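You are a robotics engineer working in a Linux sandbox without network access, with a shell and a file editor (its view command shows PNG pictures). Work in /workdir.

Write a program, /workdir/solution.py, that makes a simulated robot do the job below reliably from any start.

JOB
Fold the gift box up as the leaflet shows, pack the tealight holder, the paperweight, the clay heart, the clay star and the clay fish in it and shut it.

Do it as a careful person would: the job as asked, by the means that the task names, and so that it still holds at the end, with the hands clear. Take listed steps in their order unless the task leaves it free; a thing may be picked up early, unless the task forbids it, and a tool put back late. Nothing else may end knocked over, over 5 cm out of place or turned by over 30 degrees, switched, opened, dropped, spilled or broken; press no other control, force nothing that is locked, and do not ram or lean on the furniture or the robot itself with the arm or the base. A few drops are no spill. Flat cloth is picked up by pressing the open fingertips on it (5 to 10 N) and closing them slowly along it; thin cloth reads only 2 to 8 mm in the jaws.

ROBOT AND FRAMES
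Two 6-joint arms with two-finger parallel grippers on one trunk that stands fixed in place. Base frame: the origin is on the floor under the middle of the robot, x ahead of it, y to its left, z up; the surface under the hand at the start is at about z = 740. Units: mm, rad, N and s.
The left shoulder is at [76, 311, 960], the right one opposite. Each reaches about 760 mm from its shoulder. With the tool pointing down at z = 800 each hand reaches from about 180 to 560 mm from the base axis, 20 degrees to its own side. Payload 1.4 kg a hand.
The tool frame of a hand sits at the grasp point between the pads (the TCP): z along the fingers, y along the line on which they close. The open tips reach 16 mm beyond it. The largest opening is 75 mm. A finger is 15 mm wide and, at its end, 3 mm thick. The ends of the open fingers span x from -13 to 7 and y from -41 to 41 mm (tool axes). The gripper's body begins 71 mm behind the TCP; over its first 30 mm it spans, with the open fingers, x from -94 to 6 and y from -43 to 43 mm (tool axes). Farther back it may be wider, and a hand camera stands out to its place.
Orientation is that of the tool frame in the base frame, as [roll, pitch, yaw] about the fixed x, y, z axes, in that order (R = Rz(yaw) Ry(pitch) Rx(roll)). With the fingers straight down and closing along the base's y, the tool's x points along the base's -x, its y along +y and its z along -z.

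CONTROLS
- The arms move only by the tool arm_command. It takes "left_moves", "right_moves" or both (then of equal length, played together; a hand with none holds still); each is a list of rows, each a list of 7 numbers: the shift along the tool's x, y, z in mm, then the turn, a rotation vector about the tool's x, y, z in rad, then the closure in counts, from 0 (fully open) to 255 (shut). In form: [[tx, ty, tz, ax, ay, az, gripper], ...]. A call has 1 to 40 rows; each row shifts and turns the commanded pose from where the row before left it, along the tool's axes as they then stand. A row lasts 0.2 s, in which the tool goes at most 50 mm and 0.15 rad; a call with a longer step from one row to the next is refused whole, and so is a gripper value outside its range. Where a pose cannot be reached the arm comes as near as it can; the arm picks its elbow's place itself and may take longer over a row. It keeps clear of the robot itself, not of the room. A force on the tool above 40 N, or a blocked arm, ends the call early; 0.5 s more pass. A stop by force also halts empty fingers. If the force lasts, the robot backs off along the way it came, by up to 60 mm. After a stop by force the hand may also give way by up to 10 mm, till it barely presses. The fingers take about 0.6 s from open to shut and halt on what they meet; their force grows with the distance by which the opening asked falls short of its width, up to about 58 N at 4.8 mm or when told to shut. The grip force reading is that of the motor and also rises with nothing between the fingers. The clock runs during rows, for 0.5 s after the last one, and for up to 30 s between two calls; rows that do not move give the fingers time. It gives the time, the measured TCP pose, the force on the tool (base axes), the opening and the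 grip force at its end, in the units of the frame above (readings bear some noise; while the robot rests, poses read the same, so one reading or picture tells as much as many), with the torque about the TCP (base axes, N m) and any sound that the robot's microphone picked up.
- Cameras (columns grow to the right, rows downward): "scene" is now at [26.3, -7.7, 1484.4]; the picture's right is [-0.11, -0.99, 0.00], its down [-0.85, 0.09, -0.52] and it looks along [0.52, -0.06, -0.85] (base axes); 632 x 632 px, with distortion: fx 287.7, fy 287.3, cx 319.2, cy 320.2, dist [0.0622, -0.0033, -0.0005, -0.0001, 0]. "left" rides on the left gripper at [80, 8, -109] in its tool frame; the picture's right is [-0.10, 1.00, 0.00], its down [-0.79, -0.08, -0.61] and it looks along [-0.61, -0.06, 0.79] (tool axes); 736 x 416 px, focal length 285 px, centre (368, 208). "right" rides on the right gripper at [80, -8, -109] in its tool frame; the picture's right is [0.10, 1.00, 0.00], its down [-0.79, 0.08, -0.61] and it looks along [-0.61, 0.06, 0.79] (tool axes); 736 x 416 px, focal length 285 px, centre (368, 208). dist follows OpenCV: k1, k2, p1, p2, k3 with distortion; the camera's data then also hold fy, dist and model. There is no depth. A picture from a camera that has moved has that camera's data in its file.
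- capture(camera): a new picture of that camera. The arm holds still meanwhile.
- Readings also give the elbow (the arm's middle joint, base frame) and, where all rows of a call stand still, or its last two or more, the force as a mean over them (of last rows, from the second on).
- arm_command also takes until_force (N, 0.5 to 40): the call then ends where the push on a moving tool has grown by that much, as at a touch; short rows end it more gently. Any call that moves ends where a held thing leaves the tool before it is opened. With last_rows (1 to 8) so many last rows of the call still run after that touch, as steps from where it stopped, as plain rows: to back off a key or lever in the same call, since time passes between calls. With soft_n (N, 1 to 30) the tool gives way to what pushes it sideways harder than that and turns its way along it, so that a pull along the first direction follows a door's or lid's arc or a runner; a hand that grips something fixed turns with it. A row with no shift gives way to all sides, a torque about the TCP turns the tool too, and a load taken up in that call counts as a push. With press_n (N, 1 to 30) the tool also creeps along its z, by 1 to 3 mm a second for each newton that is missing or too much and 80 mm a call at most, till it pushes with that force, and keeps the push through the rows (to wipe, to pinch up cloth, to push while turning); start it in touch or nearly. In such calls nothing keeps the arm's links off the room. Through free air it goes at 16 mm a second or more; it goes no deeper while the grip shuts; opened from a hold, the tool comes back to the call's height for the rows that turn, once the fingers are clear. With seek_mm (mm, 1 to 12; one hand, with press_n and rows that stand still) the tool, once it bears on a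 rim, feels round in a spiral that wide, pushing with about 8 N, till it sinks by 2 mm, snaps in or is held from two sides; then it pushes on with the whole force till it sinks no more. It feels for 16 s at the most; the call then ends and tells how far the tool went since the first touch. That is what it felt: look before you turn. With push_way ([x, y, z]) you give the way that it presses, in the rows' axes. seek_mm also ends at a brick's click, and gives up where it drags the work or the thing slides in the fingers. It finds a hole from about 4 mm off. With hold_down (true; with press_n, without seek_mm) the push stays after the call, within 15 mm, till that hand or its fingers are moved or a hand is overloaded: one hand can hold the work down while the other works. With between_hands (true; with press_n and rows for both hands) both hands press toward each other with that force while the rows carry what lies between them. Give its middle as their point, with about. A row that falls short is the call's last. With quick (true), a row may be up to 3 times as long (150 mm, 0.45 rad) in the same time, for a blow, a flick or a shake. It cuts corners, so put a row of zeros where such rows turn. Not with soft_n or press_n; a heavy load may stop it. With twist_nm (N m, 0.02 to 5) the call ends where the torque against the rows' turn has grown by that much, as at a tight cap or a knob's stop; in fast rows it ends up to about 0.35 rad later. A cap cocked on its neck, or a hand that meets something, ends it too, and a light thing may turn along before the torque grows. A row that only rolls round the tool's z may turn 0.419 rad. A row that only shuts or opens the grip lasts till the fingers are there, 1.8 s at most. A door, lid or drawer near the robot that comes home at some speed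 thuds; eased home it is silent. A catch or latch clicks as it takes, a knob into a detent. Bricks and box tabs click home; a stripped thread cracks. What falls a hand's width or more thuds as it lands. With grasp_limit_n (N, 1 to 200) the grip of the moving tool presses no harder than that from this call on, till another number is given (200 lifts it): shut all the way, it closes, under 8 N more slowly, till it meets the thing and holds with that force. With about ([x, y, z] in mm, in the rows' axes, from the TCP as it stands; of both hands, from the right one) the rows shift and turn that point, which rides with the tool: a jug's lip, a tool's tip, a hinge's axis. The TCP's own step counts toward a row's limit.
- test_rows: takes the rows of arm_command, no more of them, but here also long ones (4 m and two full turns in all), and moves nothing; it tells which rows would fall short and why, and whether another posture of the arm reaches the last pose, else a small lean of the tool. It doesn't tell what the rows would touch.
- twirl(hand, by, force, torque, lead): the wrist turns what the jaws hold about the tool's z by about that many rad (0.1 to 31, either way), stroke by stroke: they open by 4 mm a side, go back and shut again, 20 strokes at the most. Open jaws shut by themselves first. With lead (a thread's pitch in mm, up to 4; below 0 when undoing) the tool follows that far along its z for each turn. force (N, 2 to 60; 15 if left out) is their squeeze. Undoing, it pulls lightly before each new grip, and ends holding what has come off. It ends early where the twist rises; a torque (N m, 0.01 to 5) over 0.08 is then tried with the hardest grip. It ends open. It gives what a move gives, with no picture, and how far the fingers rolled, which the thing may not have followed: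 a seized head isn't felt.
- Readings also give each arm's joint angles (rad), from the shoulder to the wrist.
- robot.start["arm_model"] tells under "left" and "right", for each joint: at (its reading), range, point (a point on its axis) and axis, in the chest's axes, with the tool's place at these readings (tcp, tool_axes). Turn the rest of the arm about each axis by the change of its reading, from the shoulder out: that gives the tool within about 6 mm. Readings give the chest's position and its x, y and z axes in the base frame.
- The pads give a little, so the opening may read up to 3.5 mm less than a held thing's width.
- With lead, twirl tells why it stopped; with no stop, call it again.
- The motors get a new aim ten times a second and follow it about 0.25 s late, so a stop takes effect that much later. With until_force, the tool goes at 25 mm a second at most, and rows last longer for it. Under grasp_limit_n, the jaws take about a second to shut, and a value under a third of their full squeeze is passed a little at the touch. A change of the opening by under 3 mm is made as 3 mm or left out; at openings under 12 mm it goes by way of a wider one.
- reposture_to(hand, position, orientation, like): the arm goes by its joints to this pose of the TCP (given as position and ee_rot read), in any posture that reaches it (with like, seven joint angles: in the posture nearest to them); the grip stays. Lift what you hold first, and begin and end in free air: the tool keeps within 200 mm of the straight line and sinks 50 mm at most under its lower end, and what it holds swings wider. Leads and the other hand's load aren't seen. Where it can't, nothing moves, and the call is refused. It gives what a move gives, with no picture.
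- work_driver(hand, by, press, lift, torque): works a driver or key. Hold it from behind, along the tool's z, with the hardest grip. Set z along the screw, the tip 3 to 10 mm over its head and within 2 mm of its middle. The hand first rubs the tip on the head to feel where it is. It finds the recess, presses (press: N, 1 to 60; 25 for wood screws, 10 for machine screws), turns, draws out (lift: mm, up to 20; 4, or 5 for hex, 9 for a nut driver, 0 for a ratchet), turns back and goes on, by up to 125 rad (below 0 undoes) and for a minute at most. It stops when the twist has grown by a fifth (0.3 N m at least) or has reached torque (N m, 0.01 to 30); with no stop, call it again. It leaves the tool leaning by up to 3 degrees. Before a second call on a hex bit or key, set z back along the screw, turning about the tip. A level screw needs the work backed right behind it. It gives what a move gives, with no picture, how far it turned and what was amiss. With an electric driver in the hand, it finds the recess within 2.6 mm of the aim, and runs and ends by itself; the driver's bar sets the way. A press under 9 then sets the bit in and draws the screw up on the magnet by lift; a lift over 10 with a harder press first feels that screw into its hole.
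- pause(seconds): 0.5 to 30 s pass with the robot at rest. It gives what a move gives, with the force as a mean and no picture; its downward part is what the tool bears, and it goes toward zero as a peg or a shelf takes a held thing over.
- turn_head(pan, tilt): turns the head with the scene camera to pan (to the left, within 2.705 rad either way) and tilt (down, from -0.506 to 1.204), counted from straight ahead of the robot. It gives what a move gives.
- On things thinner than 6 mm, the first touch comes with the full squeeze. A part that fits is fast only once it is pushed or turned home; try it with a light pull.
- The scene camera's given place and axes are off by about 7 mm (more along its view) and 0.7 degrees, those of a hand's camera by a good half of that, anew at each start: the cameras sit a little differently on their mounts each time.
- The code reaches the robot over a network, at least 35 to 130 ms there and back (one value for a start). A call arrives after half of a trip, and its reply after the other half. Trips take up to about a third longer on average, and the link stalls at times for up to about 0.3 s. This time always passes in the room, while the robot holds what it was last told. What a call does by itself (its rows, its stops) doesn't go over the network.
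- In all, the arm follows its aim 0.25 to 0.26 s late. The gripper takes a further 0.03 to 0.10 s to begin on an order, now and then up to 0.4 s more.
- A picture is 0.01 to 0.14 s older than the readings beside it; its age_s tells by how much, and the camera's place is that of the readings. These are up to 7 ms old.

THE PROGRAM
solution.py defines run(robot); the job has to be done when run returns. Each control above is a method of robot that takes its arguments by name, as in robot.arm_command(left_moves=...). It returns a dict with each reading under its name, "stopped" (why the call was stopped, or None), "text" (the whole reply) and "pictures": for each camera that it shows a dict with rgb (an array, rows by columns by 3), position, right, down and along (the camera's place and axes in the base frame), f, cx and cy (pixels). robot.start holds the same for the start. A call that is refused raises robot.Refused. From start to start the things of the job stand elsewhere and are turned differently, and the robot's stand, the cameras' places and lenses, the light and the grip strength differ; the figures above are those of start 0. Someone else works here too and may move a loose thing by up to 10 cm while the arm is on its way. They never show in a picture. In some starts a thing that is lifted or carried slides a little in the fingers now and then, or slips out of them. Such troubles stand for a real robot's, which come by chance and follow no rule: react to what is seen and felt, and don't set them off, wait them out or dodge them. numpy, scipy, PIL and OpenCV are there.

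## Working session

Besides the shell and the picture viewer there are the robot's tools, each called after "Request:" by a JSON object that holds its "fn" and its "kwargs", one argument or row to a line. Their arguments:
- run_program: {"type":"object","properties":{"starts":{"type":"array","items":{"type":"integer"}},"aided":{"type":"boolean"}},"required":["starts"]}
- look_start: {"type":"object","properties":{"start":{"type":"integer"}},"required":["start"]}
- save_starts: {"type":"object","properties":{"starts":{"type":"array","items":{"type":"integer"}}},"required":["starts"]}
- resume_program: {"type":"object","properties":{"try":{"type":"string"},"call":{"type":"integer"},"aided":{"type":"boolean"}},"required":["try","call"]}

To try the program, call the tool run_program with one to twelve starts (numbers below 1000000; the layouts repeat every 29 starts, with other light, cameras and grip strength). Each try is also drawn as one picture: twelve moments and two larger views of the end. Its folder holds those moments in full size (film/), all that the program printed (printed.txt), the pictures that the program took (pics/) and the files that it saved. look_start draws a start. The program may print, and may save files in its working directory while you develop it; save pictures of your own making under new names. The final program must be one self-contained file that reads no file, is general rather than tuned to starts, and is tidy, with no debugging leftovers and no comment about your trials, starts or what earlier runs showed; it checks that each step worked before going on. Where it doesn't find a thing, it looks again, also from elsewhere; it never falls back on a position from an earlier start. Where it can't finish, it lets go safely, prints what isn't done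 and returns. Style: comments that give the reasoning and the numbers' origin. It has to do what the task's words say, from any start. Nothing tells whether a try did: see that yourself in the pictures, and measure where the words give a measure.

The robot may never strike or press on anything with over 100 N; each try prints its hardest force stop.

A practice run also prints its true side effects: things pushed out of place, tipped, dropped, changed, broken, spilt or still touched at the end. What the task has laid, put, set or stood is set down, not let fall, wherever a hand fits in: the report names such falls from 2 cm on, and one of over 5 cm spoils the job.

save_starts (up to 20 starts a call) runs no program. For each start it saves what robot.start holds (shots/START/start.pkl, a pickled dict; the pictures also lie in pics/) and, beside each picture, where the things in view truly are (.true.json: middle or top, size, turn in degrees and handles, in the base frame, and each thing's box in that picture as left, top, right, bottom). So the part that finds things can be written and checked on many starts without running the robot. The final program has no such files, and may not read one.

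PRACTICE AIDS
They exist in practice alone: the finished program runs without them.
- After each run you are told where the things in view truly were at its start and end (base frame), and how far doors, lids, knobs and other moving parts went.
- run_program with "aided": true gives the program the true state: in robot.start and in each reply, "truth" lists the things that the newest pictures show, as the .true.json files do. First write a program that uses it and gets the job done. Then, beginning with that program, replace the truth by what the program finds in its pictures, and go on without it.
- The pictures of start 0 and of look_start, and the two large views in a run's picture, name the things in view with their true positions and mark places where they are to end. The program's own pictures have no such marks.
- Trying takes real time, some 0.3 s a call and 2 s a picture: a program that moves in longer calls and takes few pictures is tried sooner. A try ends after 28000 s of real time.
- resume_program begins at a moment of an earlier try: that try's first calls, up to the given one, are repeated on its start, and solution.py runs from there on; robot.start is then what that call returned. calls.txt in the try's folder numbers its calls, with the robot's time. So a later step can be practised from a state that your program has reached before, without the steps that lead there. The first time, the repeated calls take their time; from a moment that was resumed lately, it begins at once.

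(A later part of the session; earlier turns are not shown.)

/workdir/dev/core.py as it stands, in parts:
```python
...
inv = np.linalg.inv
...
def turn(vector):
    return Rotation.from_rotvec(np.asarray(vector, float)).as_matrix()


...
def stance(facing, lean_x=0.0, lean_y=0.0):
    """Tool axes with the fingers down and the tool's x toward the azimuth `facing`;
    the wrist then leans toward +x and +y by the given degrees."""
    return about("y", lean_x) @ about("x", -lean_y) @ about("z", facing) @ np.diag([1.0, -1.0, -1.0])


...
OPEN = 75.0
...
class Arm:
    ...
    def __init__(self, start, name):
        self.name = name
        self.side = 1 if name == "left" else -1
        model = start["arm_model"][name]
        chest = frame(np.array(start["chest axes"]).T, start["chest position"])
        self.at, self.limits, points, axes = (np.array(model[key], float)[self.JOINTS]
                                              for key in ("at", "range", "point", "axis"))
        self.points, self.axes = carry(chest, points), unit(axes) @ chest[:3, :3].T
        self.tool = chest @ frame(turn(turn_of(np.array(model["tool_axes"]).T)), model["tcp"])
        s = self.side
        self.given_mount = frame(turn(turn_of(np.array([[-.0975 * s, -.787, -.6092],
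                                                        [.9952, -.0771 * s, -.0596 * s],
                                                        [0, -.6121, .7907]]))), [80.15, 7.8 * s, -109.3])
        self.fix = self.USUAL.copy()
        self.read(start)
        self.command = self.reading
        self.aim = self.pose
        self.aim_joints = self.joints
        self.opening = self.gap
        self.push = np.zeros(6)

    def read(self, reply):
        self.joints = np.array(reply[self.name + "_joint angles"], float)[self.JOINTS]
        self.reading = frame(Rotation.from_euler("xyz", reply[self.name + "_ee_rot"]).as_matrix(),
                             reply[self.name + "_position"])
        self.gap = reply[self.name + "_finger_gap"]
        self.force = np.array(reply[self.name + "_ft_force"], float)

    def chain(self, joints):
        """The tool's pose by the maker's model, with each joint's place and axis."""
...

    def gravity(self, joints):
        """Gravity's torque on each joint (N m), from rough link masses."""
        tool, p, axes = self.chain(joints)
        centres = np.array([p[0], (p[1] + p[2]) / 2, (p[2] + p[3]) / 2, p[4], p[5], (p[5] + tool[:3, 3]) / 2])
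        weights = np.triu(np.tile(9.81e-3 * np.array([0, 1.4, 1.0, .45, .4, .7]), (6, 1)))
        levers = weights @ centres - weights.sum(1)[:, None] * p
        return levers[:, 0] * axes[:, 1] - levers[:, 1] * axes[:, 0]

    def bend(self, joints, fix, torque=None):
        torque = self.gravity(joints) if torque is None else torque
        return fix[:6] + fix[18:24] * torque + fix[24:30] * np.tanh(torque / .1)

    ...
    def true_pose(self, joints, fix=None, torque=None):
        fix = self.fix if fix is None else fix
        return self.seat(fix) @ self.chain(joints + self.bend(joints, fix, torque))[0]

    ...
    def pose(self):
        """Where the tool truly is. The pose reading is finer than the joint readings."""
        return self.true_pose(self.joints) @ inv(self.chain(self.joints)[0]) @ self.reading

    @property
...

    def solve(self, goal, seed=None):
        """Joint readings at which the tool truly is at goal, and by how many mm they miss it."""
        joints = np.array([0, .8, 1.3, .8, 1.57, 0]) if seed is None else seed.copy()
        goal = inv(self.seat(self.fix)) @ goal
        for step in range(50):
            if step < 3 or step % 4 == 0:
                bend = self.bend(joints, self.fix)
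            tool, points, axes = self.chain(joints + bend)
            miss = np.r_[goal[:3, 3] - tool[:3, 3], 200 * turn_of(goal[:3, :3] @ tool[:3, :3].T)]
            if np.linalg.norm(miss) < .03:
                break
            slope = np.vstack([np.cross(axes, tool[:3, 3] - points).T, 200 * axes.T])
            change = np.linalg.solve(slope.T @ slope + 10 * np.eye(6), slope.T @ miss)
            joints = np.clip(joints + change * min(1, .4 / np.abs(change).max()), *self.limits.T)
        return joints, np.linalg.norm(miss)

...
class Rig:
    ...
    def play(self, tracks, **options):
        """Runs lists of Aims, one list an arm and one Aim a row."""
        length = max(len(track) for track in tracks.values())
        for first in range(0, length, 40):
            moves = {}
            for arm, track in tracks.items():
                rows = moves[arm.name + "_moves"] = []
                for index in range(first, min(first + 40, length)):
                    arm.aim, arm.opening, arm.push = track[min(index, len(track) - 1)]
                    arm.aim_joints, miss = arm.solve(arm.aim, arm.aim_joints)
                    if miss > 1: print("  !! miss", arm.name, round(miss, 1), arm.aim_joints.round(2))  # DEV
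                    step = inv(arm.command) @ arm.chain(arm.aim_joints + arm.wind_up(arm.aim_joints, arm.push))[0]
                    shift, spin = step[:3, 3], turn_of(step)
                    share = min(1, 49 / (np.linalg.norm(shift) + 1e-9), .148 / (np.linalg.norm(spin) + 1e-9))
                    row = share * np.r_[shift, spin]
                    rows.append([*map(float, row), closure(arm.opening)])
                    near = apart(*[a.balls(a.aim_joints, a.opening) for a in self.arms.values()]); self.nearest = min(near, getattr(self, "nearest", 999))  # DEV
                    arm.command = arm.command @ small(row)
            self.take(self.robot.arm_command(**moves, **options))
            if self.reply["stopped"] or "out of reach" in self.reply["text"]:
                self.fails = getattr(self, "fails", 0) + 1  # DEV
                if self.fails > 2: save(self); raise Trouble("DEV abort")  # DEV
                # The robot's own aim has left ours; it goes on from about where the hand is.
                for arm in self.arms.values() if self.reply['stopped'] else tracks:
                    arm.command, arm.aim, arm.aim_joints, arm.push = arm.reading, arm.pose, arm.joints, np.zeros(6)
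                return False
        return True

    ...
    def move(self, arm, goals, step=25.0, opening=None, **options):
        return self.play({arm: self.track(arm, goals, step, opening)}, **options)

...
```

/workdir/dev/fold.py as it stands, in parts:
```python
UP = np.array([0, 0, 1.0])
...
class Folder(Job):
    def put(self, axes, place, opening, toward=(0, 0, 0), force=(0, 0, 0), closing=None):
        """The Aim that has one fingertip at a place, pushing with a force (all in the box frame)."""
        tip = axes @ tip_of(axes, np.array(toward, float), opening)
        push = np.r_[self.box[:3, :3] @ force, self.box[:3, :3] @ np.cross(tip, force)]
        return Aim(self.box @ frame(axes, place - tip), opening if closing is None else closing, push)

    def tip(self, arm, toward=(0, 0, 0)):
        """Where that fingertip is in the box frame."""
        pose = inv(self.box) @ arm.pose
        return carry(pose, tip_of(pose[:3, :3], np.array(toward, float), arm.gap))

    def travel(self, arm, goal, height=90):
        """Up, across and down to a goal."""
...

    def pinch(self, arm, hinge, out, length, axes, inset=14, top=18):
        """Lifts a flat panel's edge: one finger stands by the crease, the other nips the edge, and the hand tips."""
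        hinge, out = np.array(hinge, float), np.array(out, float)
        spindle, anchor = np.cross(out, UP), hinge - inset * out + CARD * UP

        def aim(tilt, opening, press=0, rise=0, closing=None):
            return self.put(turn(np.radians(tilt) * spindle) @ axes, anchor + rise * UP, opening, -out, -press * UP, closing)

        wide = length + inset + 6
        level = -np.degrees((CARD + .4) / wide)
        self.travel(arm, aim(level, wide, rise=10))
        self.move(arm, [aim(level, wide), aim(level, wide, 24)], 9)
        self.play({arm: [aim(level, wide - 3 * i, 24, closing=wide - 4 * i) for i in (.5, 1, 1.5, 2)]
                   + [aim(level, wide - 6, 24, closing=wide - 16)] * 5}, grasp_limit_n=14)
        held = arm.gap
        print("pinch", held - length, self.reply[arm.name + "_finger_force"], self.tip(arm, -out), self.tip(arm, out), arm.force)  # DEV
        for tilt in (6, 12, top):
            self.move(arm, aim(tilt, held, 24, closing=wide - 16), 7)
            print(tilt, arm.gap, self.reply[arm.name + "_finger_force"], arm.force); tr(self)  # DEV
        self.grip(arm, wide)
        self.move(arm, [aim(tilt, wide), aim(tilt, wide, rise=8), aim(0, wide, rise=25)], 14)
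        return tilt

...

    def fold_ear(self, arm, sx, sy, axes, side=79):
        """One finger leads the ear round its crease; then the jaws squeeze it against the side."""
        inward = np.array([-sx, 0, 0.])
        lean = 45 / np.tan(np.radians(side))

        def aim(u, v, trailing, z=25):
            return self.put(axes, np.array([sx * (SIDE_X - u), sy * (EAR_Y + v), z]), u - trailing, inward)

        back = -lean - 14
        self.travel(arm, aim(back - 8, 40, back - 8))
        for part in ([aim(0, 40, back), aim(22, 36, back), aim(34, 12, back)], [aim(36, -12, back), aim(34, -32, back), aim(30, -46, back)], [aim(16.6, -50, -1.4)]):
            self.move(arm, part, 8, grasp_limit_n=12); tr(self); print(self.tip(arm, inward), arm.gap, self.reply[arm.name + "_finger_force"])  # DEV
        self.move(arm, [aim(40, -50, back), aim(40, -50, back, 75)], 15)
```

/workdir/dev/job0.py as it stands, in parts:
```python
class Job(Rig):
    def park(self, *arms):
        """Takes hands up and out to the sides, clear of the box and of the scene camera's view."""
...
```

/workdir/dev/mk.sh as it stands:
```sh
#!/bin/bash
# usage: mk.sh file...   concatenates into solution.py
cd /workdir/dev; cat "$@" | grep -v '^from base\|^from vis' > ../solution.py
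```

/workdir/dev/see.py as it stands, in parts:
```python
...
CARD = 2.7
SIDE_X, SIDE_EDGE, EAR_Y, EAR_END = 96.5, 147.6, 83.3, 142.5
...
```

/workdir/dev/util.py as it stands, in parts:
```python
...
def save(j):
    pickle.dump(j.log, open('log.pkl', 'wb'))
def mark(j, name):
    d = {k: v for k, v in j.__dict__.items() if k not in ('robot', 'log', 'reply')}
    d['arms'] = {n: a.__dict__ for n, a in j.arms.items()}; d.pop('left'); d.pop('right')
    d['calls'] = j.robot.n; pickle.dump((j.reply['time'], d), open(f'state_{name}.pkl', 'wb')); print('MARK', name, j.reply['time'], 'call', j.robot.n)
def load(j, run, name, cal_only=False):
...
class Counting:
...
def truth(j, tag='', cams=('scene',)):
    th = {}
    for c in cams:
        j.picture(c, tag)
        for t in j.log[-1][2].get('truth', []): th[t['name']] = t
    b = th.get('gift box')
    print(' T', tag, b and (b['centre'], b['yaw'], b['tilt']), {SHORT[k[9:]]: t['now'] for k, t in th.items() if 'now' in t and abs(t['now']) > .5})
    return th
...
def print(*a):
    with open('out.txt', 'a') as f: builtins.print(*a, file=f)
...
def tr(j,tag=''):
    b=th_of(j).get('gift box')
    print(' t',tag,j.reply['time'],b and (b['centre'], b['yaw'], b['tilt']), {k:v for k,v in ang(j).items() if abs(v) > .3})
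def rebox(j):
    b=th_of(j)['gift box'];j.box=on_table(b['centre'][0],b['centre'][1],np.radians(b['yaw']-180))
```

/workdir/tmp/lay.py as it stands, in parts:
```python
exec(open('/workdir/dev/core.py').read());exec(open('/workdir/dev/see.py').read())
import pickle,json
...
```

```bash
cd /workdir && python3 - <<'E'
import re
s=open('dev/core.py').read()
s=s.replace('''    def gravity(self, joints):
        """Gravity's torque on each joint (N m), from rough link masses."""
        tool, p, axes = self.chain(joints)
''','''    def gravity(self, joints, push=np.zeros(6)):
        """The load on each joint (N m): gravity, from rough link masses, less the tool's push."""
        tool, p, axes = self.chain(joints)
''').replace('''        return levers[:, 0] * axes[:, 1] - levers[:, 1] * axes[:, 0]
''','''        return levers[:, 0] * axes[:, 1] - levers[:, 1] * axes[:, 0] \\
            - (np.cross(axes, tool[:3, 3] - p) @ push[:3] + axes @ push[3:]) / 1000
''').replace('''        return self.true_pose(self.joints) @ inv(self.chain(self.joints)[0]) @ self.reading
''','''        return self.true_pose(self.joints, torque=self.gravity(self.joints, self.push)) \\
            @ inv(self.chain(self.joints)[0]) @ self.reading
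''').replace('''    def solve(self, goal, seed=None):''','''    def solve(self, goal, seed=None, push=np.zeros(6)):''').replace('''                bend = self.bend(joints, self.fix)
            tool, points''','''                bend = self.bend(joints, self.fix, self.gravity(joints, push))
            tool, points''').replace('''arm.solve(arm.aim, arm.aim_joints)
''','''arm.solve(arm.aim, arm.aim_joints, arm.push)
''').replace('''        self.read(start)
        self.command = self.reading
''','''        self.push = np.zeros(6)
        self.read(start)
        self.command = self.reading
''').replace('''        self.opening = self.gap
        self.push = np.zeros(6)
''','''        self.opening = self.gap
''').replace('''        self.force = np.array(reply[self.name + "_ft_force"], float)
''','''        self.force = np.array(reply[self.name + "_ft_force"], float)
        self.squeeze = reply[self.name + "_finger_force"]
''')
open('dev/core.py','w').write(s)
s=open('dev/fold.py').read()
a=s.index('    def pinch(');b=s.index('    def fold_ear(')
s=s[:a]+'''    def crease(self, arm, hinge, out, length, axes, angle, final_inset=38):
        """Folds a flat panel up with one hand, which also holds the blank down."""
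        hinge, out = np.array(hinge, float), np.array(out, float)
        spindle = np.cross(out, UP)

        def aim(inset, tilt, opening, press=0, rise=0, closing=None, pull=0):
            return self.put(turn(np.radians(tilt) * spindle) @ axes, hinge - inset * out + (CARD + rise) * UP,
                            opening, -out, -press * UP - pull * out, closing)

        def span(inset, tilt, a):
            """The opening at which the jaws hold the panel at the angle a."""
            t, a = np.radians([tilt, a])
            if a - t < np.pi / 2:
                return length * np.cos(a - t) + inset * np.cos(t) + CARD / 2 * (np.sin(a - t) - np.sin(t))
            return (CARD / 2 * (1 + np.cos(a)) + inset * np.sin(a)) / np.sin(a - t)

        inset, rest, level = 14, 0, -2.7
        wide = length + inset + 6
        self.travel(arm, aim(inset, level, wide, rise=10))
        for stroke in range(4):
            self.move(arm, [aim(inset, level, wide), aim(inset, level, wide, 24)], 9)
            nip = span(inset, 0, rest)
            self.play({arm: [aim(inset, level, max(g, nip), 24, closing=g, pull=3) for g in np.r_[np.arange(wide - 3, nip - 4, -3.5), [nip - 6] * 4]]}, grasp_limit_n=14)
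            print("nip", rest, nip, arm.gap, arm.squeeze, self.tip(arm, -out), self.tip(arm, out), arm.force); tr(self)  # DEV
            rows = []
            for tilt in np.arange(2, 24 if stroke == 0 else 39, 4):
                a = tilt + np.degrees(np.arcsin(np.sin(np.radians(rest)) + (inset * np.sin(np.radians(tilt)) + 1) / length))
                g = span(inset, tilt, a)
                rows.append(aim(inset, tilt, g, 24, closing=g - 6, pull=4))
            self.play({arm: rows})
            print("stroke", a, g, arm.gap, arm.squeeze, self.tip(arm, -out), arm.force); tr(self)  # DEV
            if arm.gap > g - 4.5 or rest > 20:
                rest = .6 * (a - 12)
            self.play({arm: [aim(inset, t, w, 20) for t, w in zip(np.linspace(tilt, level, 8), np.minimum(np.linspace(g, 2 * wide - g, 8), wide))]})
            self.move(arm, [aim(inset, level, wide), aim(inset, level, wide, rise=4)], 12)
            tr(self, "rest")  # DEV
            if rest > 38:
                break
        inset = min(final_inset, 72 - length * np.cos(np.radians(rest)))
        self.move(arm, [aim(inset, 2, OPEN, rise=6), aim(inset, 2, OPEN), aim(inset, 2, OPEN, 24)], 9)
        angles = np.r_[np.arange(rest, angle - 2, 5), angle, angle]
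        rows = []
        for a in angles:
            tilt = np.interp(a, [62, 110], [2, 30])
            g = span(inset, tilt, a)
            rows.append(aim(inset, tilt, g, 24, closing=g - 1, pull=2))
        for part in np.array_split(np.arange(len(rows)), 4):
            self.play({arm: [rows[i] for i in part]})
            print("fold", angles[part[-1]], rows[part[-1]].opening, arm.gap, arm.squeeze, self.tip(arm, -out), arm.force); tr(self)  # DEV
        self.play({arm: [aim(inset, t, w, 16) for t, w in zip(np.linspace(tilt, 8, 10), np.linspace(g, 68, 10))]})
        self.move(arm, [aim(inset, 8, 68), aim(inset, 8, 68, rise=10), aim(inset - 10, 0, 68, rise=70)], 14)
        tr(self, "end")  # DEV

'''+s[b:]
open('dev/fold.py','w').write(s)
E
cat > dev/e12.py <<'E'
def run(robot):
    j=Folder(Counting(robot));L,R=j.left,j.right;load(j,'007','cal');truth(j)
    for sx,ly,y in ((1,20,30),(-1,20,0)):
        A=stance(90,0,ly);j.crease(L,(sx*SIDE_X,y,0),(sx,0,0),51,A,143);truth(j,'',('left',));rebox(j)
    j.park(L);truth(j);mark(j,'sides')
    save(j)
E
dev/mk.sh core.py see.py job0.py fold.py util.py e12.py
```

```text
(no output)
```

Request:
{"fn": "resume_program", "kwargs": {
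  "try": "runs/007_start18",
  "call": 47,
  "aided": true
}}

```text
start 18: the program crashed; ended at 168 s after 26 calls; force stops 0; side effects: gift is still touched; picture: runs/022_start18/film.png
truly, at the start (base frame, mm): gift box middle [412.0, 99.0, 741.0], turned -178.0 degrees; tealight holder middle [312.0, -414.0, 749.0], turned 127.0 degrees; gift box inside top [412.0, 97.0, 743.0], turned -178.0 degrees; paperweight middle [535.0, -299.0, 749.0], turned -63.0 degrees; clay heart middle [388.0, 496.0, 748.0], turned 177.0 degrees; clay star middle [292.0, 346.0, 748.0], turned -171.0 degrees; clay fish middle [554.0, 331.0, 748.0], turned 111.0 degrees; gift box right lid wing middle [307.0, -127.0, 741.0], turned to 0.0 degrees (shut 90.0, open 0.0); gift box right back ear middle [294.0, -17.0, 741.0], turned to 0.0 degrees (shut 90.0, open 0.0); gift box lid middle [419.0, -121.0, 741.0], turned to 0.0 degrees (shut 90.0, open 0.0); gift box back wall middle [416.0, -14.0, 741.0], turned to -0.0 degrees (shut 90.0, open 0.0); gift box lid flap middle [422.0, -223.0, 741.0], turned to 0.0 degrees (shut 90.0, open 0.0); gift box right side middle [290.0, 95.0, 741.0], turned to 0.0 degrees (shut 90.0, open 0.0); gift box left lid wing middle [531.0, -120.0, 741.0], turned to 0.0 degrees (shut 90.0, open 0.0); gift box left back ear middle [538.0, -9.0, 741.0], turned to 0.0 degrees (shut 90.0, open 0.0); gift box left side middle [534.0, 102.0, 741.0], turned to 0.0 degrees (shut 90.0, open 0.0)
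truly, at the end (base frame, mm): gift box middle [391.0, 96.0, 741.0], turned -176.0 degrees; tealight holder middle [312.0, -414.0, 749.0], turned 127.0 degrees; gift box inside top [391.0, 94.0, 743.0], turned -176.0 degrees; paperweight middle [535.0, -299.0, 749.0], turned -63.0 degrees; clay heart middle [388.0, 496.0, 748.0], turned 177.0 degrees; clay star middle [292.0, 346.0, 748.0], turned -171.0 degrees; clay fish middle [554.0, 331.0, 748.0], turned 111.0 degrees; gift box left side middle [510.0, 104.0, 752.0], turned to 24.5 degrees (shut 90.0, open 0.0); gift box left front ear middle [502.0, 217.0, 752.0], turned to -0.0 degrees (shut 90.0, open 0.0); gift box left back ear middle [518.0, -7.0, 752.0], turned to 0.2 degrees (shut 90.0, open 0.0); gift box front wall middle [382.0, 208.0, 742.0], turned to 0.4 degrees (shut 90.0, open 0.0); gift box wall top middle [380.0, 236.0, 742.0], turned to -0.0 degrees (shut 90.0, open 0.0); gift box back wall middle [399.0, -16.0, 742.0], turned to 0.0 degrees (shut 90.0, open 0.0); gift box inner wall middle [378.0, 265.0, 742.0], turned to -0.0 degrees (shut 90.0, open 0.0); leaflet middle [700.0, 103.0, 873.0], turned -91.0 degrees; gift box right side middle [269.0, 87.0, 742.0], turned to 1.1 degrees (shut 90.0, open 0.0)
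truly, parts that move: gift box right lid wing turns from 90 (shut) to 0 (open) degrees: 0 at the start, 0 to 0 on the way, 0 at the end; gift box right back ear turns from 90 (shut) to 0 (open) degrees: 0 at the start, 0 to 0 on the way, 0 at the end; gift box lid turns from 90 (shut) to 0 (open) degrees: 0 at the start, 0 to 0 on the way, 0 at the end; gift box back wall turns from 90 (shut) to 0 (open) degrees: -0 at the start, -0.1 to 0.1 on the way, 0 at the end; gift box lid flap turns from 90 (shut) to 0 (open) degrees: 0 at the start, 0 to 0 on the way, 0 at the end; gift box right side turns from 90 (shut) to 0 (open) degrees: 0 at the start, 0 to 1.2 on the way, 1.1 at the end; gift box left lid wing turns from 90 (shut) to 0 (open) degrees: 0 at the start, 0 to 0.1 on the way, 0.1 at the end; gift box left back ear turns from 90 (shut) to 0 (open) degrees: 0 at the start, 0 to 0.2 on the way, 0.2 at the end
Traceback (most recent call last):
  File "solution.py", line 747, in run
    A=stance(90,0,ly);j.crease(L,(sx*SIDE_X,y,0),(sx,0,0),51,A,143);truth(j,'',('left',));rebox(j)
                      ~~~~~~~~^^^^^^^^^^^^^^^^^^^^^^^^^^^^^^^^^^^^^
  File "solution.py", line 672, in crease
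    self.play({arm: [rows[i] for i in part]})
    ~~~~~~~~~^^^^^^^^^^^^^^^^^^^^^^^^^^^^^^^^
  File "solution.py", line 257, in play
    if self.fails > 2: save(self); raise Trouble("DEV abort")  # DEV
                                   ^^^^^^^^^^^^^^^^^^^^^^^^^^
<run_path>.Trouble: DEV abort
```

```bash
cd /workdir && dev/o
```

```text
11:52
 T  ([412.0, 99.0, 741.0], -178.0, 0) {}
nip 0 65.0 65.0 13.2 [83.8 32.1 -2.7] [148.7  31.4  -5.4] [ 4.  -1.5 22. ]
 t  110.3 ([414.0, 99.0, 741.0], -178.0, 0) {}
stroke 29.03300213250017 63.256415776065175 57.8 0.1 [83.8 29.4  2.9] [ 1.5 -0.4 13.6]
 t  112.7 ([412.0, 99.0, 741.0], -178.0, 0) {'fs': 1.9}
 t rest 116.7 ([412.0, 99.0, 741.0], -178.0, 0) {'fs': 1.9}
nip 0 65.0 65.0 13.0 [83.5 31.2 -2.6] [148.4  30.6  -5.4] [ 1.9 -0.3 21.6]
 t  125.7 ([414.0, 100.0, 741.0], -178.0, 0) {'fs': 1.9}
stroke 48.871848841330966 60.54026167465421 56.2 0.1 [85.2 27.3  4.7] [ 2.  -0.8 13.2]
 t  128.3 ([409.0, 100.0, 741.0], -177.0, 0) {'fs': 9.4}
 t rest 132.5 ([409.0, 100.0, 741.0], -177.0, 0) {'fs': 9.4}
nip 22.12310930479858 61.75362460461621 61.3 12.4 [82.2 29.7 -2.3] [143.5  29.1  -4.9] [ 4.6 -2.4 21.1]
 t  141.7 ([410.0, 100.0, 741.0], -178.0, 0) {'fs': 9.5}
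  !! 144.8 stopped in row 10 (left hand): the arm was blocked (hand on something outside); the commanded pose is now the measured one []
stroke 72.41693692729623 53.03631146453776 48.6 0.1 [87.7 29.   7.1] [0.2 0.  0.4]
 t  144.8 ([401.0, 100.0, 741.0], -177.0, 0) {'fs': 14.7}
 t rest 148.8 ([397.0, 99.0, 741.0], -176.0, 0) {'fs': 14.7}
nip 36.25016215637774 55.92686057533537 50.4 2.2 [80.1 31.2 -3.3] [130.4  30.4  -6. ] [ 5.  -1.8 23.7]
 t  153.8 ([399.0, 100.0, 742.0], -176.0, 0) {'fs': 14.7}
  !! 156.9 stopped in row 10 (left hand): the arm was blocked; the commanded pose is now the measured one []
stroke 89.25369843464009 43.173435754880394 42.3 0.1 [84.  30.6  6.1] [0.2 0.4 0.2]
 t  156.9 ([405.0, 98.0, 742.0], -177.0, 0) {'fs': 24.0, 'ns': 1.2}
 t rest 160.9 ([402.0, 98.0, 741.0], -177.0, 0) {'fs': 24.0, 'ns': 1.2}
fold 71.35221906078405 58.964144382984834 67.2 10.3 [57.9 26.8 -1.8] [ 4.2 -0.8 20.1]
 t  166.2 ([398.0, 97.0, 741.0], -176.0, 0) {'fs': 33.7, 'ns': 1.2}
  !! 168.3 stopped in row 5 (left hand): the arm was blocked (hand on something outside); the commanded pose is now the measured one []
                      ~~~~~~~~^^^^^^^^^^^^^^^^^^^^^^^^^^^^^^^^^^^^^
  File "solution.py", line 672, in crease
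    self.play({arm: [rows[i] for i in part]})
    ~~~~~~~~~^^^^^^^^^^^^^^^^^^^^^^^^^^^^^^^^
  File "solution.py", line 257, in play
    if self.fails > 2: save(self); raise Trouble("DEV abort")  # DEV
                                   ^^^^^^^^^^^^^^^^^^^^^^^^^^
<run_path>.Trouble: DEV abort
```

```bash
cd /workdir && for r in 011 013 014 015 016; do echo "=== $r"; sed -n '/^def run/,$p' runs/${r}_start18/solution.py | cut -c1-260; cat runs/${r}_start18/out.txt 2>/dev/null | cut -c1-170 | grep -v "aim \[" | head -34; done
```

```text
=== 011
def run(robot):
    j=Job(Counting(robot));L,R=j.left,j.right;load(j,'007','cal')
    y=0;g=66;d=-88
    def P(lean,z=CARD,F=None,gap=g,w=g,x=d):
        return at(j,stance(90,lean,0),(x,y,z),(0,w/2,TIP_Z),F=F,gap=gap)
    print(stance(90))
    j.move(L,j.swing(L,P(-4,50,x=d+3).pose,790),40,opening=g)
    j.move(L,[P(-4,8,x=d+3)],10);show(j,L,'hover',(0,g/2,TIP_Z));truth(j,'hover',('left','scene'))
    j.move(L,[P(-4,x=d+3),P(-4,F=(0,0,-15),x=d+3)],10);show(j,L,'anchor',(0,g/2,TIP_Z));show(j,L,'outer',(0,-g/2,TIP_Z));tr(j)
    j.play({L:[P(-3,F=(0,0,-15),gap=0,w=60)]*6},grasp_limit_n=8);show(j,L,'anchor',(0,L.gap/2,TIP_Z));show(j,L,'outer',(0,-L.gap/2,TIP_Z));truth(j,'sq',('left',))
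    for a in (-1,2,6,12,20,30):
        j.move(L,P(a,F=(0,0,-15),gap=0,w=60),5);show(j,L,'anchor',(0,L.gap/2,TIP_Z));show(j,L,'outer',(0,-L.gap/2,TIP_Z));tr(j,a);truth(j,str(a),('left',))
    j.grip(L,75);truth(j,'open',('left',))
    j.move(L,[P(30,gap=75),P(20,60,gap=75)],15);truth(j,'rel',('left','scene'))
    j.take(robot.pause(seconds=10));tr(j)
    truth(j,'',('left','scene'))
    save(j)
[[ 0.  1.  0.]
 [ 1. -0.  0.]
 [ 0.  0. -1.]]
 T hover ([412.0, 99.0, 741.0], -178.0, 0) {}
 t  105.3 ([412.0, 99.0, 741.0], -178.0, 0) {}
 T sq ([411.0, 99.0, 741.0], -178.0, 0) {}
 t -1 108.0 ([411.0, 99.0, 741.0], -178.0, 0) {'ns': 2.0}
 T -1 ([411.0, 99.0, 741.0], -178.0, 0) {'ns': 2.0}
 t 2 109.1 ([411.0, 99.0, 741.0], -178.0, 0) {'ns': 5.3}
 T 2 ([411.0, 99.0, 741.0], -178.0, 0) {'ns': 5.3}
 t 6 110.2 ([411.0, 99.0, 741.0], -178.0, 0) {'ns': 9.5}
 T 6 ([411.0, 99.0, 741.0], -178.0, 0) {'ns': 9.5}
 t 12 112.1 ([408.0, 99.0, 741.0], -178.0, 0) {}
 T 12 ([408.0, 99.0, 742.0], -178.0, 0) {}
 t 20 113.7 ([403.0, 99.0, 741.0], -177.0, 0) {}
 T 20 ([402.0, 99.0, 742.0], -177.0, 0) {}
 t 30 115.2 ([398.0, 99.0, 741.0], -177.0, 0) {}
 T 30 ([398.0, 99.0, 741.0], -177.0, 0) {}
 T open ([398.0, 99.0, 741.0], -177.0, 0) {}
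 T rel ([399.0, 100.0, 741.0], -177.0, 0) {}
 t  129.3 ([399.0, 100.0, 741.0], -177.0, 0) {}
 T  ([399.0, 100.0, 741.0], -177.0, 0) {}
=== 013
def run(robot):
    j=Job(Counting(robot));L,R=j.left,j.right;load(j,'007','cal')
    y=0;g=72;d=-83
    def P(lean,z=CARD,F=None,gap=g,w=g,x=d):
        return at(j,stance(90,lean,0),(x,y,z),(0,w/2,TIP_Z),F=F,gap=gap)
    j.move(L,j.swing(L,P(-4,50,x=d+3).pose,790),40,opening=g);truth(j,'hover',('left',))
    for sq,N,step in ((14,28,2),(14,28,3),(10,20,4)):
        print('squeeze',sq,N);F=(0,0,-N)
        j.move(L,[P(-4,8,x=d+3)],10)
        j.move(L,[P(-4,x=d+3),P(-4,F=(0,0,-8),x=d+3)],10)
        j.play({L:[P(-4,F=(0,0,-8),gap=0,w=66)]*6},grasp_limit_n=6);g0=L.gap
        j.move(L,P(-4,F=F,gap=0,w=g0),10)
        j.play({L:[P(-4,F=F,gap=0,w=g0)]*3},grasp_limit_n=sq);print(g0,L.gap)
        for a in range(-2,42,step):
            j.move(L,P(a,F=F,gap=0,w=g0),5);print(a,L.gap,j.reply['left_finger_force'],ang(j).get('ns'),carry(inv(j.box)@L.pose,[(0,L.gap/2,TIP_Z),(0,-L.gap/2,TIP_Z)])[:,::2].ravel(),L.force,j.reply['left_wrist_torque'][1],th_of(j)['gift box']['centre'])
            if ang(j)['ns']<a-2: break
        j.move(L,[P(a,gap=g),P(a,30,gap=g)],25);tr(j,'rel')
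        b=th_of(j)['gift box'];j.box[:2,3]=b['centre'][:2]
        if ang(j)['ns']>15: break
    j.take(robot.pause(seconds=20));tr(j)
    save(j)
 T hover ([412.0, 99.0, 741.0], -178.0, 0) {}
squeeze 14 28
56.9 54.1
-2 54.1 13.8 3.0 [ -98.1   -2.6 -152.2   -1.6] [-1.4 -2.9 24.7] -0.71 [412.0, 99.0, 741.0]
0 54.1 12.6 4.8 [ -97.8   -2.2 -151.9    0.4] [-1.6 -2.4 22.9] -0.7 [412.0, 99.0, 741.0]
2 54.0 13.2 7.0 [ -96.9   -2.6 -150.7    1.6] [-0.5 -3.7 25.1] -0.75 [412.0, 99.0, 741.0]
4 53.9 12.6 8.8 [ -96.    -1.9 -149.6    3.8] [-0.6 -2.4 24.3] -0.74 [412.0, 99.0, 741.0]
6 53.9 12.4 11.3 [ -94.7   -1.5 -148.     6.1] [-1.5 -1.2 24.7] -0.69 [412.0, 99.0, 741.0]
8 53.7 11.4 13.6 [ -93.9   -1.6 -146.7    7.9] [-2.  -1.9 24.3] -0.69 [412.0, 99.0, 741.0]
10 53.5 11.6 15.1 [ -93.    -1.3 -145.5    9.3] [-2.7 -0.8 24.6] -0.7 [412.0, 99.0, 741.0]
12 53.5 10.4 17.4 [ -92.5   -1.5 -144.5   11.1] [-1.1 -2.  23.8] -0.66 [412.0, 99.0, 741.0]
14 53.2 10.1 19.5 [ -91.9   -1.5 -143.3   12.5] [-2.8 -1.6 25.4] -0.67 [412.0, 99.0, 741.0]
16 53.2 9.4 21.5 [ -91.6   -1.4 -142.5   14.1] [-1.6 -1.3 23.1] -0.56 [412.0, 99.0, 741.0]
18 53.1 8.8 23.6 [ -91.1   -1.1 -141.4   16.1] [-2.3 -0.5 22.7] -0.59 [412.0, 99.0, 741.0]
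20 52.0 10.2 25.7 [ -91.3   -1.4 -139.8   17.4] [ 0.1 -2.7 23.4] -0.43 [412.0, 99.0, 741.0]
22 51.9 9.6 27.4 [ -91.    -1.6 -138.9   18.4] [-3.8 -0.1 25.2] -0.54 [412.0, 99.0, 741.0]
24 51.8 8.7 29.8 [ -90.6   -1.5 -137.6   20.4] [-1.3 -0.4 22.4] -0.39 [412.0, 99.0, 741.0]
26 38.2 0.1 9.9 [ -93.3   -1.4 -127.5   15.6] [ 2.4 -3.3 21.4] -0.07 [413.0, 99.0, 741.0]
 t rel 124.5 ([413.0, 99.0, 741.0], -178.0, 0) {'ns': 9.9}
squeeze 14 28
52.2 48.4
-2 48.1 14.3 14.9 [-102.2   -2.7 -150.3   -0.9] [-2.5 -2.1 25.8] -0.54 [414.0, 99.0, 741.0]
1 48.1 13.7 17.5 [-101.3   -2.2 -149.2    1.6] [-2.9 -1.3 25.8] -0.63 [414.0, 99.0, 741.0]
4 48.0 13.4 20.5 [-100.5   -2.  -148.1    4. ] [-1.9 -1.4 23.6] -0.58 [414.0, 99.0, 741.0]
7 47.9 12.8 23.3 [ -98.6   -1.3 -145.8    6.9] [-2.  -2.  24.5] -0.57 [414.0, 99.0, 741.0]
10 47.9 12.5 26.1 [ -97.5   -1.5 -144.3    8.7] [-1.4 -2.3 24.4] -0.59 [414.0, 99.0, 741.0]
13 47.7 12.0 29.2 [ -96.6   -1.2 -142.7   11.3] [-1.3 -1.6 23.6] -0.52 [414.0, 99.0, 741.0]
16 47.5 12.1 32.4 [ -95.9   -1.1 -141.1   13.7] [-1.5 -4.  25.4] -0.53 [414.0, 99.0, 741.0]
19 47.5 10.5 35.2 [ -95.5   -1.4 -139.9   15.5] [-2.  -0.8 24.3] -0.47 [414.0, 99.0, 741.0]
22 47.4 10.1 38.2 [ -94.4   -1.8 -137.8   17.3] [-2.4 -0.9 24.1] -0.46 [414.0, 99.0, 741.0]
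25 47.2 9.7 41.1 [ -94.    -1.7 -136.3   19.3] [-2.   0.  24.5] -0.34 [414.0, 99.0, 741.0]
28 47.2 9.0 44.4 [ -93.3   -1.7 -134.3   21.6] [-2.6  0.2 23.2] -0.28 [414.0, 99.0, 741.0]
31 46.9 8.5 47.1 [ -92.9   -2.1 -132.5   23. ] [-3.  -0.5 24.5] -0.34 [414.0, 99.0, 741.0]
34 46.6 13.4 50.2 [ -92.3   -2.1 -130.3   24.8] [-2.7 -0.2 22.8] -0.25 [415.0, 99.0, 741.0]
=== 014
def run(robot):
    j=Job(Counting(robot));L,R=j.left,j.right;load(j,'007','cal',True)
    j.box[:2,3]=(415,99)
    H=stance(250,0,-25);hp=(TIP_FRONT,0,TIP_Z);hx=(-30,-50)
    p=(0,-37.5,TIP_Z);y=40;A=stance(90,-8,20)
    j.move(L,[at(j,stance(90,30,0),(-120,0,70),p),at(j,A,(-160,y,60),p)],30,opening=75)
    j.move(R,j.swing(R,at(j,H,(*hx,60),hp),800),40,opening=0)
    j.move(R,[at(j,H,(*hx,10),hp),at(j,H,(*hx,2),hp),at(j,H,(*hx,0),hp,F=(0,0,-15))],10);show(j,R,'hold',hp)
    def arc(a,r=42): return at(j,A,(-96.5-r*np.cos(np.radians(a))-1.4*np.sin(np.radians(a)),y,1.4+r*np.sin(np.radians(a))),p)
    truth(j,'',('left','scene'))
    j.move(L,[at(j,A,(-152,y,15),p),at(j,A,(-143,y,15),p)],10);tr(j)
    def out(): j.move(L,[arc(90,75),at(j,A,(-152,y,60),p)],25)
    for a in (40,55,70,90): j.move(L,arc(a),10);tr(j,a);show(j,L,'',p)
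    j.move(L,[arc(70),arc(45),arc(30,46)],10);tr(j,'back')
    j.move(L,[arc(45),arc(70),arc(90)],10);tr(j,'again');j.take(robot.pause(seconds=15));tr(j)
    j.move(L,[arc(70),arc(45),arc(30,46)],10);tr(j,'back')
    for top in (110,130,150,170):
        j.move(L,[arc(a) for a in range(50,top+1,20)],10);tr(j,top);show(j,L,'',p);truth(j,str(top),('left',))
        j.move(L,[arc(a) for a in range(top,49,-20)],10);tr(j,'back')
    truth(j,'',('left','scene'))
    save(j)
  !! 93.5 None ['left hand out of reach, approached as far as the arm can: row 17 (row 17: the arm would meet the other arm; short by 13.0 mm and 0.07 rad)']
  !! 94.4 None ['right hand out of reach, approached as far as the arm can: row 1 (row 1: the arm would meet the other arm; short by 3.0 mm and 0.105 rad)']
  !! 95.8 None ['right hand out of reach, approached as far as the arm can: row 4 (row 4: the arm would meet the other arm; short by 6.0 mm and 0.087 rad)']
 T  ([412.0, 99.0, 741.0], -178.0, 0) {}
  !! 96.8 None ['left hand out of reach, approached as far as the arm can: row 1 (row 1: the arm would meet the other arm; short by 5.0 mm and 0.087 rad)']
 t  96.8 ([412.0, 99.0, 741.0], -178.0, 0) {}
  !! 97.5 None ['left hand out of reach, approached as far as the arm can: row 1 (row 1: the arm would meet the other arm; short by 4.0 mm and 0.087 rad)']
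 t 40 97.5 ([412.0, 99.0, 741.0], -178.0, 0) {}
  !! 98.3 None ['left hand out of reach, approached as far as the arm can: row 1 (row 1: the arm would meet the other arm; short by 3.0 mm and 0.087 rad)']
 t 55 98.3 ([412.0, 99.0, 741.0], -178.0, 0) {}
  !! 99.1 None ['left hand out of reach, approached as far as the arm can: row 1 (row 1: the arm would meet the other arm; short by 3.0 mm and 0.087 rad)']
 t 70 99.1 ([412.0, 99.0, 741.0], -178.0, 0) {}
  !! 99.9 None ['left hand out of reach, approached as far as the arm can: row 1 (row 1: the arm would meet the other arm; short by 4.0 mm and 0.087 rad)']
 t 90 99.9 ([412.0, 99.0, 741.0], -178.0, 0) {}
  !! 100.7 None ['left hand out of reach, approached as far as the arm can: row 1 (row 1: the arm would meet the other arm; short by 3.0 mm and 0.087 rad)']
 t back 100.7 ([412.0, 99.0, 741.0], -178.0, 0) {}
  !! 101.5 None ['left hand out of reach, approached as far as the arm can: row 1 (row 1: the arm would meet the other arm; short by 3.0 mm and 0.087 rad)']
 t again 101.5 ([412.0, 99.0, 741.0], -178.0, 0) {}
 t  117.1 ([412.0, 99.0, 741.0], -178.0, 0) {}
  !! 117.9 None ['left hand out of reach, approached as far as the arm can: row 1 (row 1: the arm would meet the other arm; short by 3.0 mm and 0.087 rad)']
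 t back 117.9 ([412.0, 99.0, 741.0], -178.0, 0) {}
  !! 118.7 None ['left hand out of reach, approached as far as the arm can: row 1 (row 1: the arm would meet the other arm; short by 3.0 mm and 0.087 rad)']
 t 110 118.7 ([412.0, 99.0, 741.0], -178.0, 0) {}
 T 110 ([412.0, 99.0, 741.0], -178.0, 0) {}
  !! 119.6 None ['left hand out of reach, approached as far as the arm can: row 1 (row 1: the arm would meet the other arm; short by 5.0 mm and 0.087 rad)']
 t back 119.6 ([412.0, 99.0, 741.0], -178.0, 0) {}
  !! 120.4 None ['left hand out of reach, approached as far as the arm can: row 1 (row 1: the arm would meet the other arm; short by 3.0 mm and 0.087 rad)']
 t 130 120.4 ([412.0, 99.0, 741.0], -178.0, 0) {}
 T 130 ([412.0, 99.0, 741.0], -178.0, 0) {}
  !! 121.3 None ['left hand out of reach, approached as far as the arm can: row 1 (row 1: the arm would meet the other arm; short by 6.0 mm and 0.087 rad)']
 t back 121.3 ([412.0, 99.0, 741.0], -178.0, 0) {}
  !! 122.1 None ['left hand out of reach, approached as far as the arm can: row 1 (row 1: the arm would meet the other arm; short by 3.0 mm and 0.087 rad)']
 t 150 122.1 ([412.0, 99.0, 741.0], -178.0, 0) {}
 T 150 ([412.0, 99.0, 741.0], -178.0, 0) {}
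=== 015
def run(robot):
    j=Job(Counting(robot));L,R=j.left,j.right;load(j,'007','cal',True)
    j.box[:2,3]=(415,99)
    H=stance(250,0,-25);hp=(TIP_FRONT,0,TIP_Z);hx=(-30,-50)
    p=(0,-37.5,TIP_Z);y=40;A=stance(90,-8,20)
    j.move(L,[at(j,stance(90,30,0),(-120,0,70),p),at(j,A,(-160,y,60),p)],30,opening=75)
    j.move(R,j.swing(R,at(j,H,(*hx,60),hp),800),40,opening=0)
    j.move(R,[at(j,H,(*hx,10),hp),at(j,H,(*hx,2),hp),at(j,H,(*hx,0),hp,F=(0,0,-15))],10);show(j,R,'hold',hp)
    def arc(a,r=42): return at(j,A,(-96.5-r*np.cos(np.radians(a))-1.4*np.sin(np.radians(a)),y,1.4+r*np.sin(np.radians(a))),p)
    truth(j,'',('left','scene'))
    j.move(L,[at(j,A,(-152,y,15),p),at(j,A,(-143,y,15),p)],10);tr(j)
    def out(): j.move(L,[arc(90,75),at(j,A,(-152,y,60),p)],25)
    for a in (40,55,70,90): j.move(L,arc(a),10);tr(j,a);show(j,L,'',p)
    j.move(L,[arc(70),arc(45),arc(30,46)],10);tr(j,'back')
    j.move(L,[arc(45),arc(70),arc(90)],10);tr(j,'again');j.take(robot.pause(seconds=15));tr(j)
    j.move(L,[arc(70),arc(45),arc(30,46)],10);tr(j,'back')
    for top in (110,130,150,170):
        j.move(L,[arc(a) for a in range(50,top+1,20)],10);tr(j,top);show(j,L,'',p);truth(j,str(top),('left',))
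        j.move(L,[arc(a) for a in range(top,49,-20)],10);tr(j,'back')
    truth(j,'',('left','scene'))
    save(j)
 T  ([415.0, 99.0, 741.0], -178.0, 0) {'ns': 25.7}
 t  184.2 ([415.0, 99.0, 741.0], -178.0, 0) {'ns': 25.5}
 t 40 185.2 ([415.0, 99.0, 741.0], -178.0, 0) {'ns': 33.9}
 t 55 186.2 ([415.0, 99.0, 741.0], -178.0, 0) {'ns': 39.3}
 t 70 187.2 ([415.0, 99.0, 741.0], -178.0, 0) {'ns': 26.3}
 t 90 188.2 ([416.0, 98.0, 741.0], -178.0, 0) {'ns': 26.3}
 t back 190.0 ([416.0, 98.0, 741.0], -178.0, 0) {'ns': 23.4}
 t again 191.8 ([417.0, 97.0, 741.0], -178.0, 0) {'ns': 23.3}
 t  207.3 ([417.0, 97.0, 741.0], -178.0, 0) {'ns': 23.3}
 t back 209.1 ([417.0, 97.0, 741.0], -178.0, 0) {'ns': 23.3}
 t 110 211.3 ([421.0, 93.0, 741.0], -179.0, 0) {'ns': 23.0}
 T 110 ([421.0, 93.0, 741.0], -179.0, 0) {'ns': 23.0}
 t back 213.4 ([421.0, 93.0, 741.0], -178.0, 0) {'ns': 23.0}
  !! 215.8 None ['left hand out of reach, approached as far as the arm can: row 9 (row 9: the arm would meet the other arm; short by 7.0 mm and 0.0 rad)']
 t 130 215.8 ([421.0, 93.0, 741.0], -178.0, 0) {'ns': 23.0}
 T 130 ([421.0, 93.0, 741.0], -178.0, 0) {'ns': 23.0}
  !! 216.7 None ['left hand out of reach, approached as far as the arm can: row 1 (row 1: the arm would meet the other arm; short by 8.0 mm and 0.017 rad)']
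 t back 216.7 ([421.0, 93.0, 741.0], -178.0, 0) {'ns': 23.0}
  !! 219.5 None ['left hand out of reach, approached as far as the arm can: row 11 (row 11: the arm would meet the other arm; short by 5.0 mm and 0.0 rad)']
=== 016
def run(robot):
    j=Job(Counting(robot));L,R=j.left,j.right;load(j,'007','cal',True);j.robot.n=92
    j.box[:2,3]=(415,99);y=0
    def P(lean,x,z=CARD,F=None,gap=75,w=75):
        return at(j,stance(90,lean,0),(x,y,z),(0,w/2,TIP_Z),F=F,gap=gap)
    def pr(t): print(t,L.gap,j.reply['left_finger_force'],ang(j).get('ns'),carry(inv(j.box)@L.pose,[(0,L.gap/2,TIP_Z),(0,-L.gap/2,TIP_Z)])[:,::2].ravel(),L.force,th_of(j)['gift box']['centre'])
    j.move(L,[P(30,-72,50),P(0,-72,30)],30);truth(j,'',('left',))
    F=(0,0,-22)
    for x,top in ((-72,30),(-64,0)):
        j.move(L,[P(0,x,10),P(0,x),P(0,x,F=F)],10);pr('down')
        if top==0: break
        j.play({L:[P(0,x,F=F,gap=0,w=70)]*5},grasp_limit_n=10);pr('shut')
        for a in range(5,top+1,5):
            j.move(L,P(a,x,F=F,gap=0,w=L.gap),5);pr(a)
        j.move(L,[P(a,x),P(a,x,15),P(0,x,15)],20);pr('rel')
    d=x+96.5
    for g in (66,60,54,48,42,36):
        j.play({L:[P(0,x,F=F,gap=g,w=g)]*3},grasp_limit_n=15);pr(g)
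    j.play({L:[P(0,x,F=F,gap=70,w=70)]*3});pr('rel')
    j.play({L:[P(0,x,F=F,gap=g,w=g)]*3});pr(g)
    for a in (10,20,30,38):
        g=d*np.cos(np.radians(a))+3
        j.move(L,P(a,x,F=F,gap=g,w=g),8);pr(a)
    truth(j,'',('left',))
    for g in (g,25,21,17,13):
        j.play({L:[P(a,x,F=F,gap=g,w=g)]*3},grasp_limit_n=20);pr(g);truth(j,'',('left',))
        j.play({L:[P(a,x,F=F,gap=60,w=60)]*3});pr('rel')
    mark(j,'ns');save(j)
 T  ([415.0, 99.0, 741.0], -178.0, 0) {'ns': 25.7}
down 74.5 0.5 21.9 [ -75.5   -1.  -150.     0.4] [ 0.1 -2.5 18.9] [417.0, 99.0, 741.0]
shut 70.8 8.2 22.4 [ -76.6   -0.9 -147.4    0.5] [ 0.  -1.7 18.8] [416.0, 98.0, 741.0]
5 69.1 8.0 29.3 [ -76.5   -0.7 -145.3    5.8] [-0.5 -0.6 19.4] [416.0, 99.0, 741.0]
10 67.0 8.5 36.9 [ -75.2   -0.5 -141.2   11.3] [-0.2 -1.2 19.6] [416.0, 99.0, 741.0]
15 65.0 7.5 43.9 [ -74.5   -0.7 -137.4   15.8] [ 0.  -1.3 18.7] [416.0, 99.0, 741.0]
20 62.5 6.9 51.2 [ -74.2   -0.7 -133.1   20.1] [-0.6 -1.  19.3] [416.0, 99.0, 741.0]
25 49.9 2.2 47.8 [ -80.2   -0.5 -125.3   20.9] [-2.5  0.  19.1] [426.0, 97.0, 741.0]
30 46.2 10.2 50.3 [ -80.9   -0.8 -120.6   22.9] [-4.4 -0.1 18.5] [429.0, 97.0, 741.0]
rel 75.0 0.1 26.9 [ -69.9   13.9 -144.9   13.9] [ 2.8 -1.7 -0.4] [429.0, 97.0, 741.0]
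down 75.0 0.2 26.9 [ -69.4   -1.2 -144.4    0.3] [ 1.2 -1.6 19.3] [429.0, 97.0, 741.0]
66 65.8 0.0 26.9 [ -69.6   -1.3 -135.4   -0.3] [-1.3 -2.2 19.8] [428.0, 97.0, 741.0]
60 62.1 9.6 28.4 [ -71.3   -1.2 -133.4    0.4] [-0.8 -1.4 19. ] [428.0, 97.0, 741.0]
54 61.9 9.2 29.0 [ -70.8   -1.1 -132.7    0.9] [-1.1 -3.6 20.2] [428.0, 97.0, 741.0]
48 60.9 10.7 30.0 [ -71.3   -0.9 -132.1    1.5] [-1.9 -2.7 19.3] [428.0, 97.0, 741.0]
42 60.8 9.4 30.9 [ -70.9   -0.8 -131.7    2.3] [-2.2 -2.6 20. ] [428.0, 97.0, 741.0]
36 59.7 10.9 32.3 [ -71.3   -0.8 -130.9    3.2] [-2.  -2.9 21. ] [428.0, 97.0, 741.0]
rel 69.6 0.0 27.5 [ -74.5   -1.5 -144.     2.1] [ 1.7 -2.1 20.6] [428.0, 97.0, 741.0]
36 61.0 12.2 28.4 [ -71.7   -0.8 -132.6    3.3] [-2.4 -2.4 20.2] [428.0, 97.0, 741.0]
10 45.1 14.4 39.3 [ -79.9   -0.4 -123.6   10.7] [-4.8 -0.2 20.8] [432.0, 97.0, 741.0]
20 44.7 12.4 49.0 [ -77.8   -0.5 -118.8   17.3] [ 0.7 -3.2 17.6] [432.0, 97.0, 741.0]
30 44.2 11.0 59.2 [ -76.3   -1.3 -113.2   23.1] [-4.6  0.4 19.6] [432.0, 97.0, 741.0]
38 43.5 12.4 66.5 [ -70.4   -1.8 -103.7   26.2] [-11.    2.5  22. ] [437.0, 98.0, 741.0]
 T  ([437.0, 98.0, 741.0], -178.0, 0) {'ns': 66.5}
28.61034949221846 43.2 18.5 66.5 [ -70.5   -1.7 -103.6   26.1] [-11.    3.   22.4] [437.0, 98.0, 741.0]
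 T  ([437.0, 98.0, 741.0], -178.0, 0) {'ns': 66.5}
rel 58.9 0.1 34.0 [ -69.6   -1.5 -115.3   35.7] [-1.3 -1.  19.4] [438.0, 98.0, 741.0]
25 30.9 0.0 34.0 [-68.8  -2.4 -92.7  17.2] [-6.9  0.7 20.5] [438.0, 98.0, 741.0]
 T  ([438.0, 98.0, 741.0], -178.0, 0) {'ns': 34.0}
rel 58.5 0.0 34.0 [ -69.3   -1.3 -114.7   35.6] [ 1.6 -1.8 18.6] [438.0, 98.0, 741.0]
  !! 213.5 stopped in row 3 (left hand): the force on the tool passed its limit at 42 N (the readings are from after the stop); the commanded pose is now the measured one
21 44.9 0.1 34.0 [ -70.2    4.3 -104.4   33.4] [-2.7  0.8  1. ] [439.0, 97.0, 741.0]
 T  ([439.0, 97.0, 741.0], -177.0, 0) {'ns': 34.0}
rel 58.5 0.0 34.0 [ -67.3   -2.1 -113.1   34.3] [-1.5 -1.5 21.4] [439.0, 97.0, 741.0]
```

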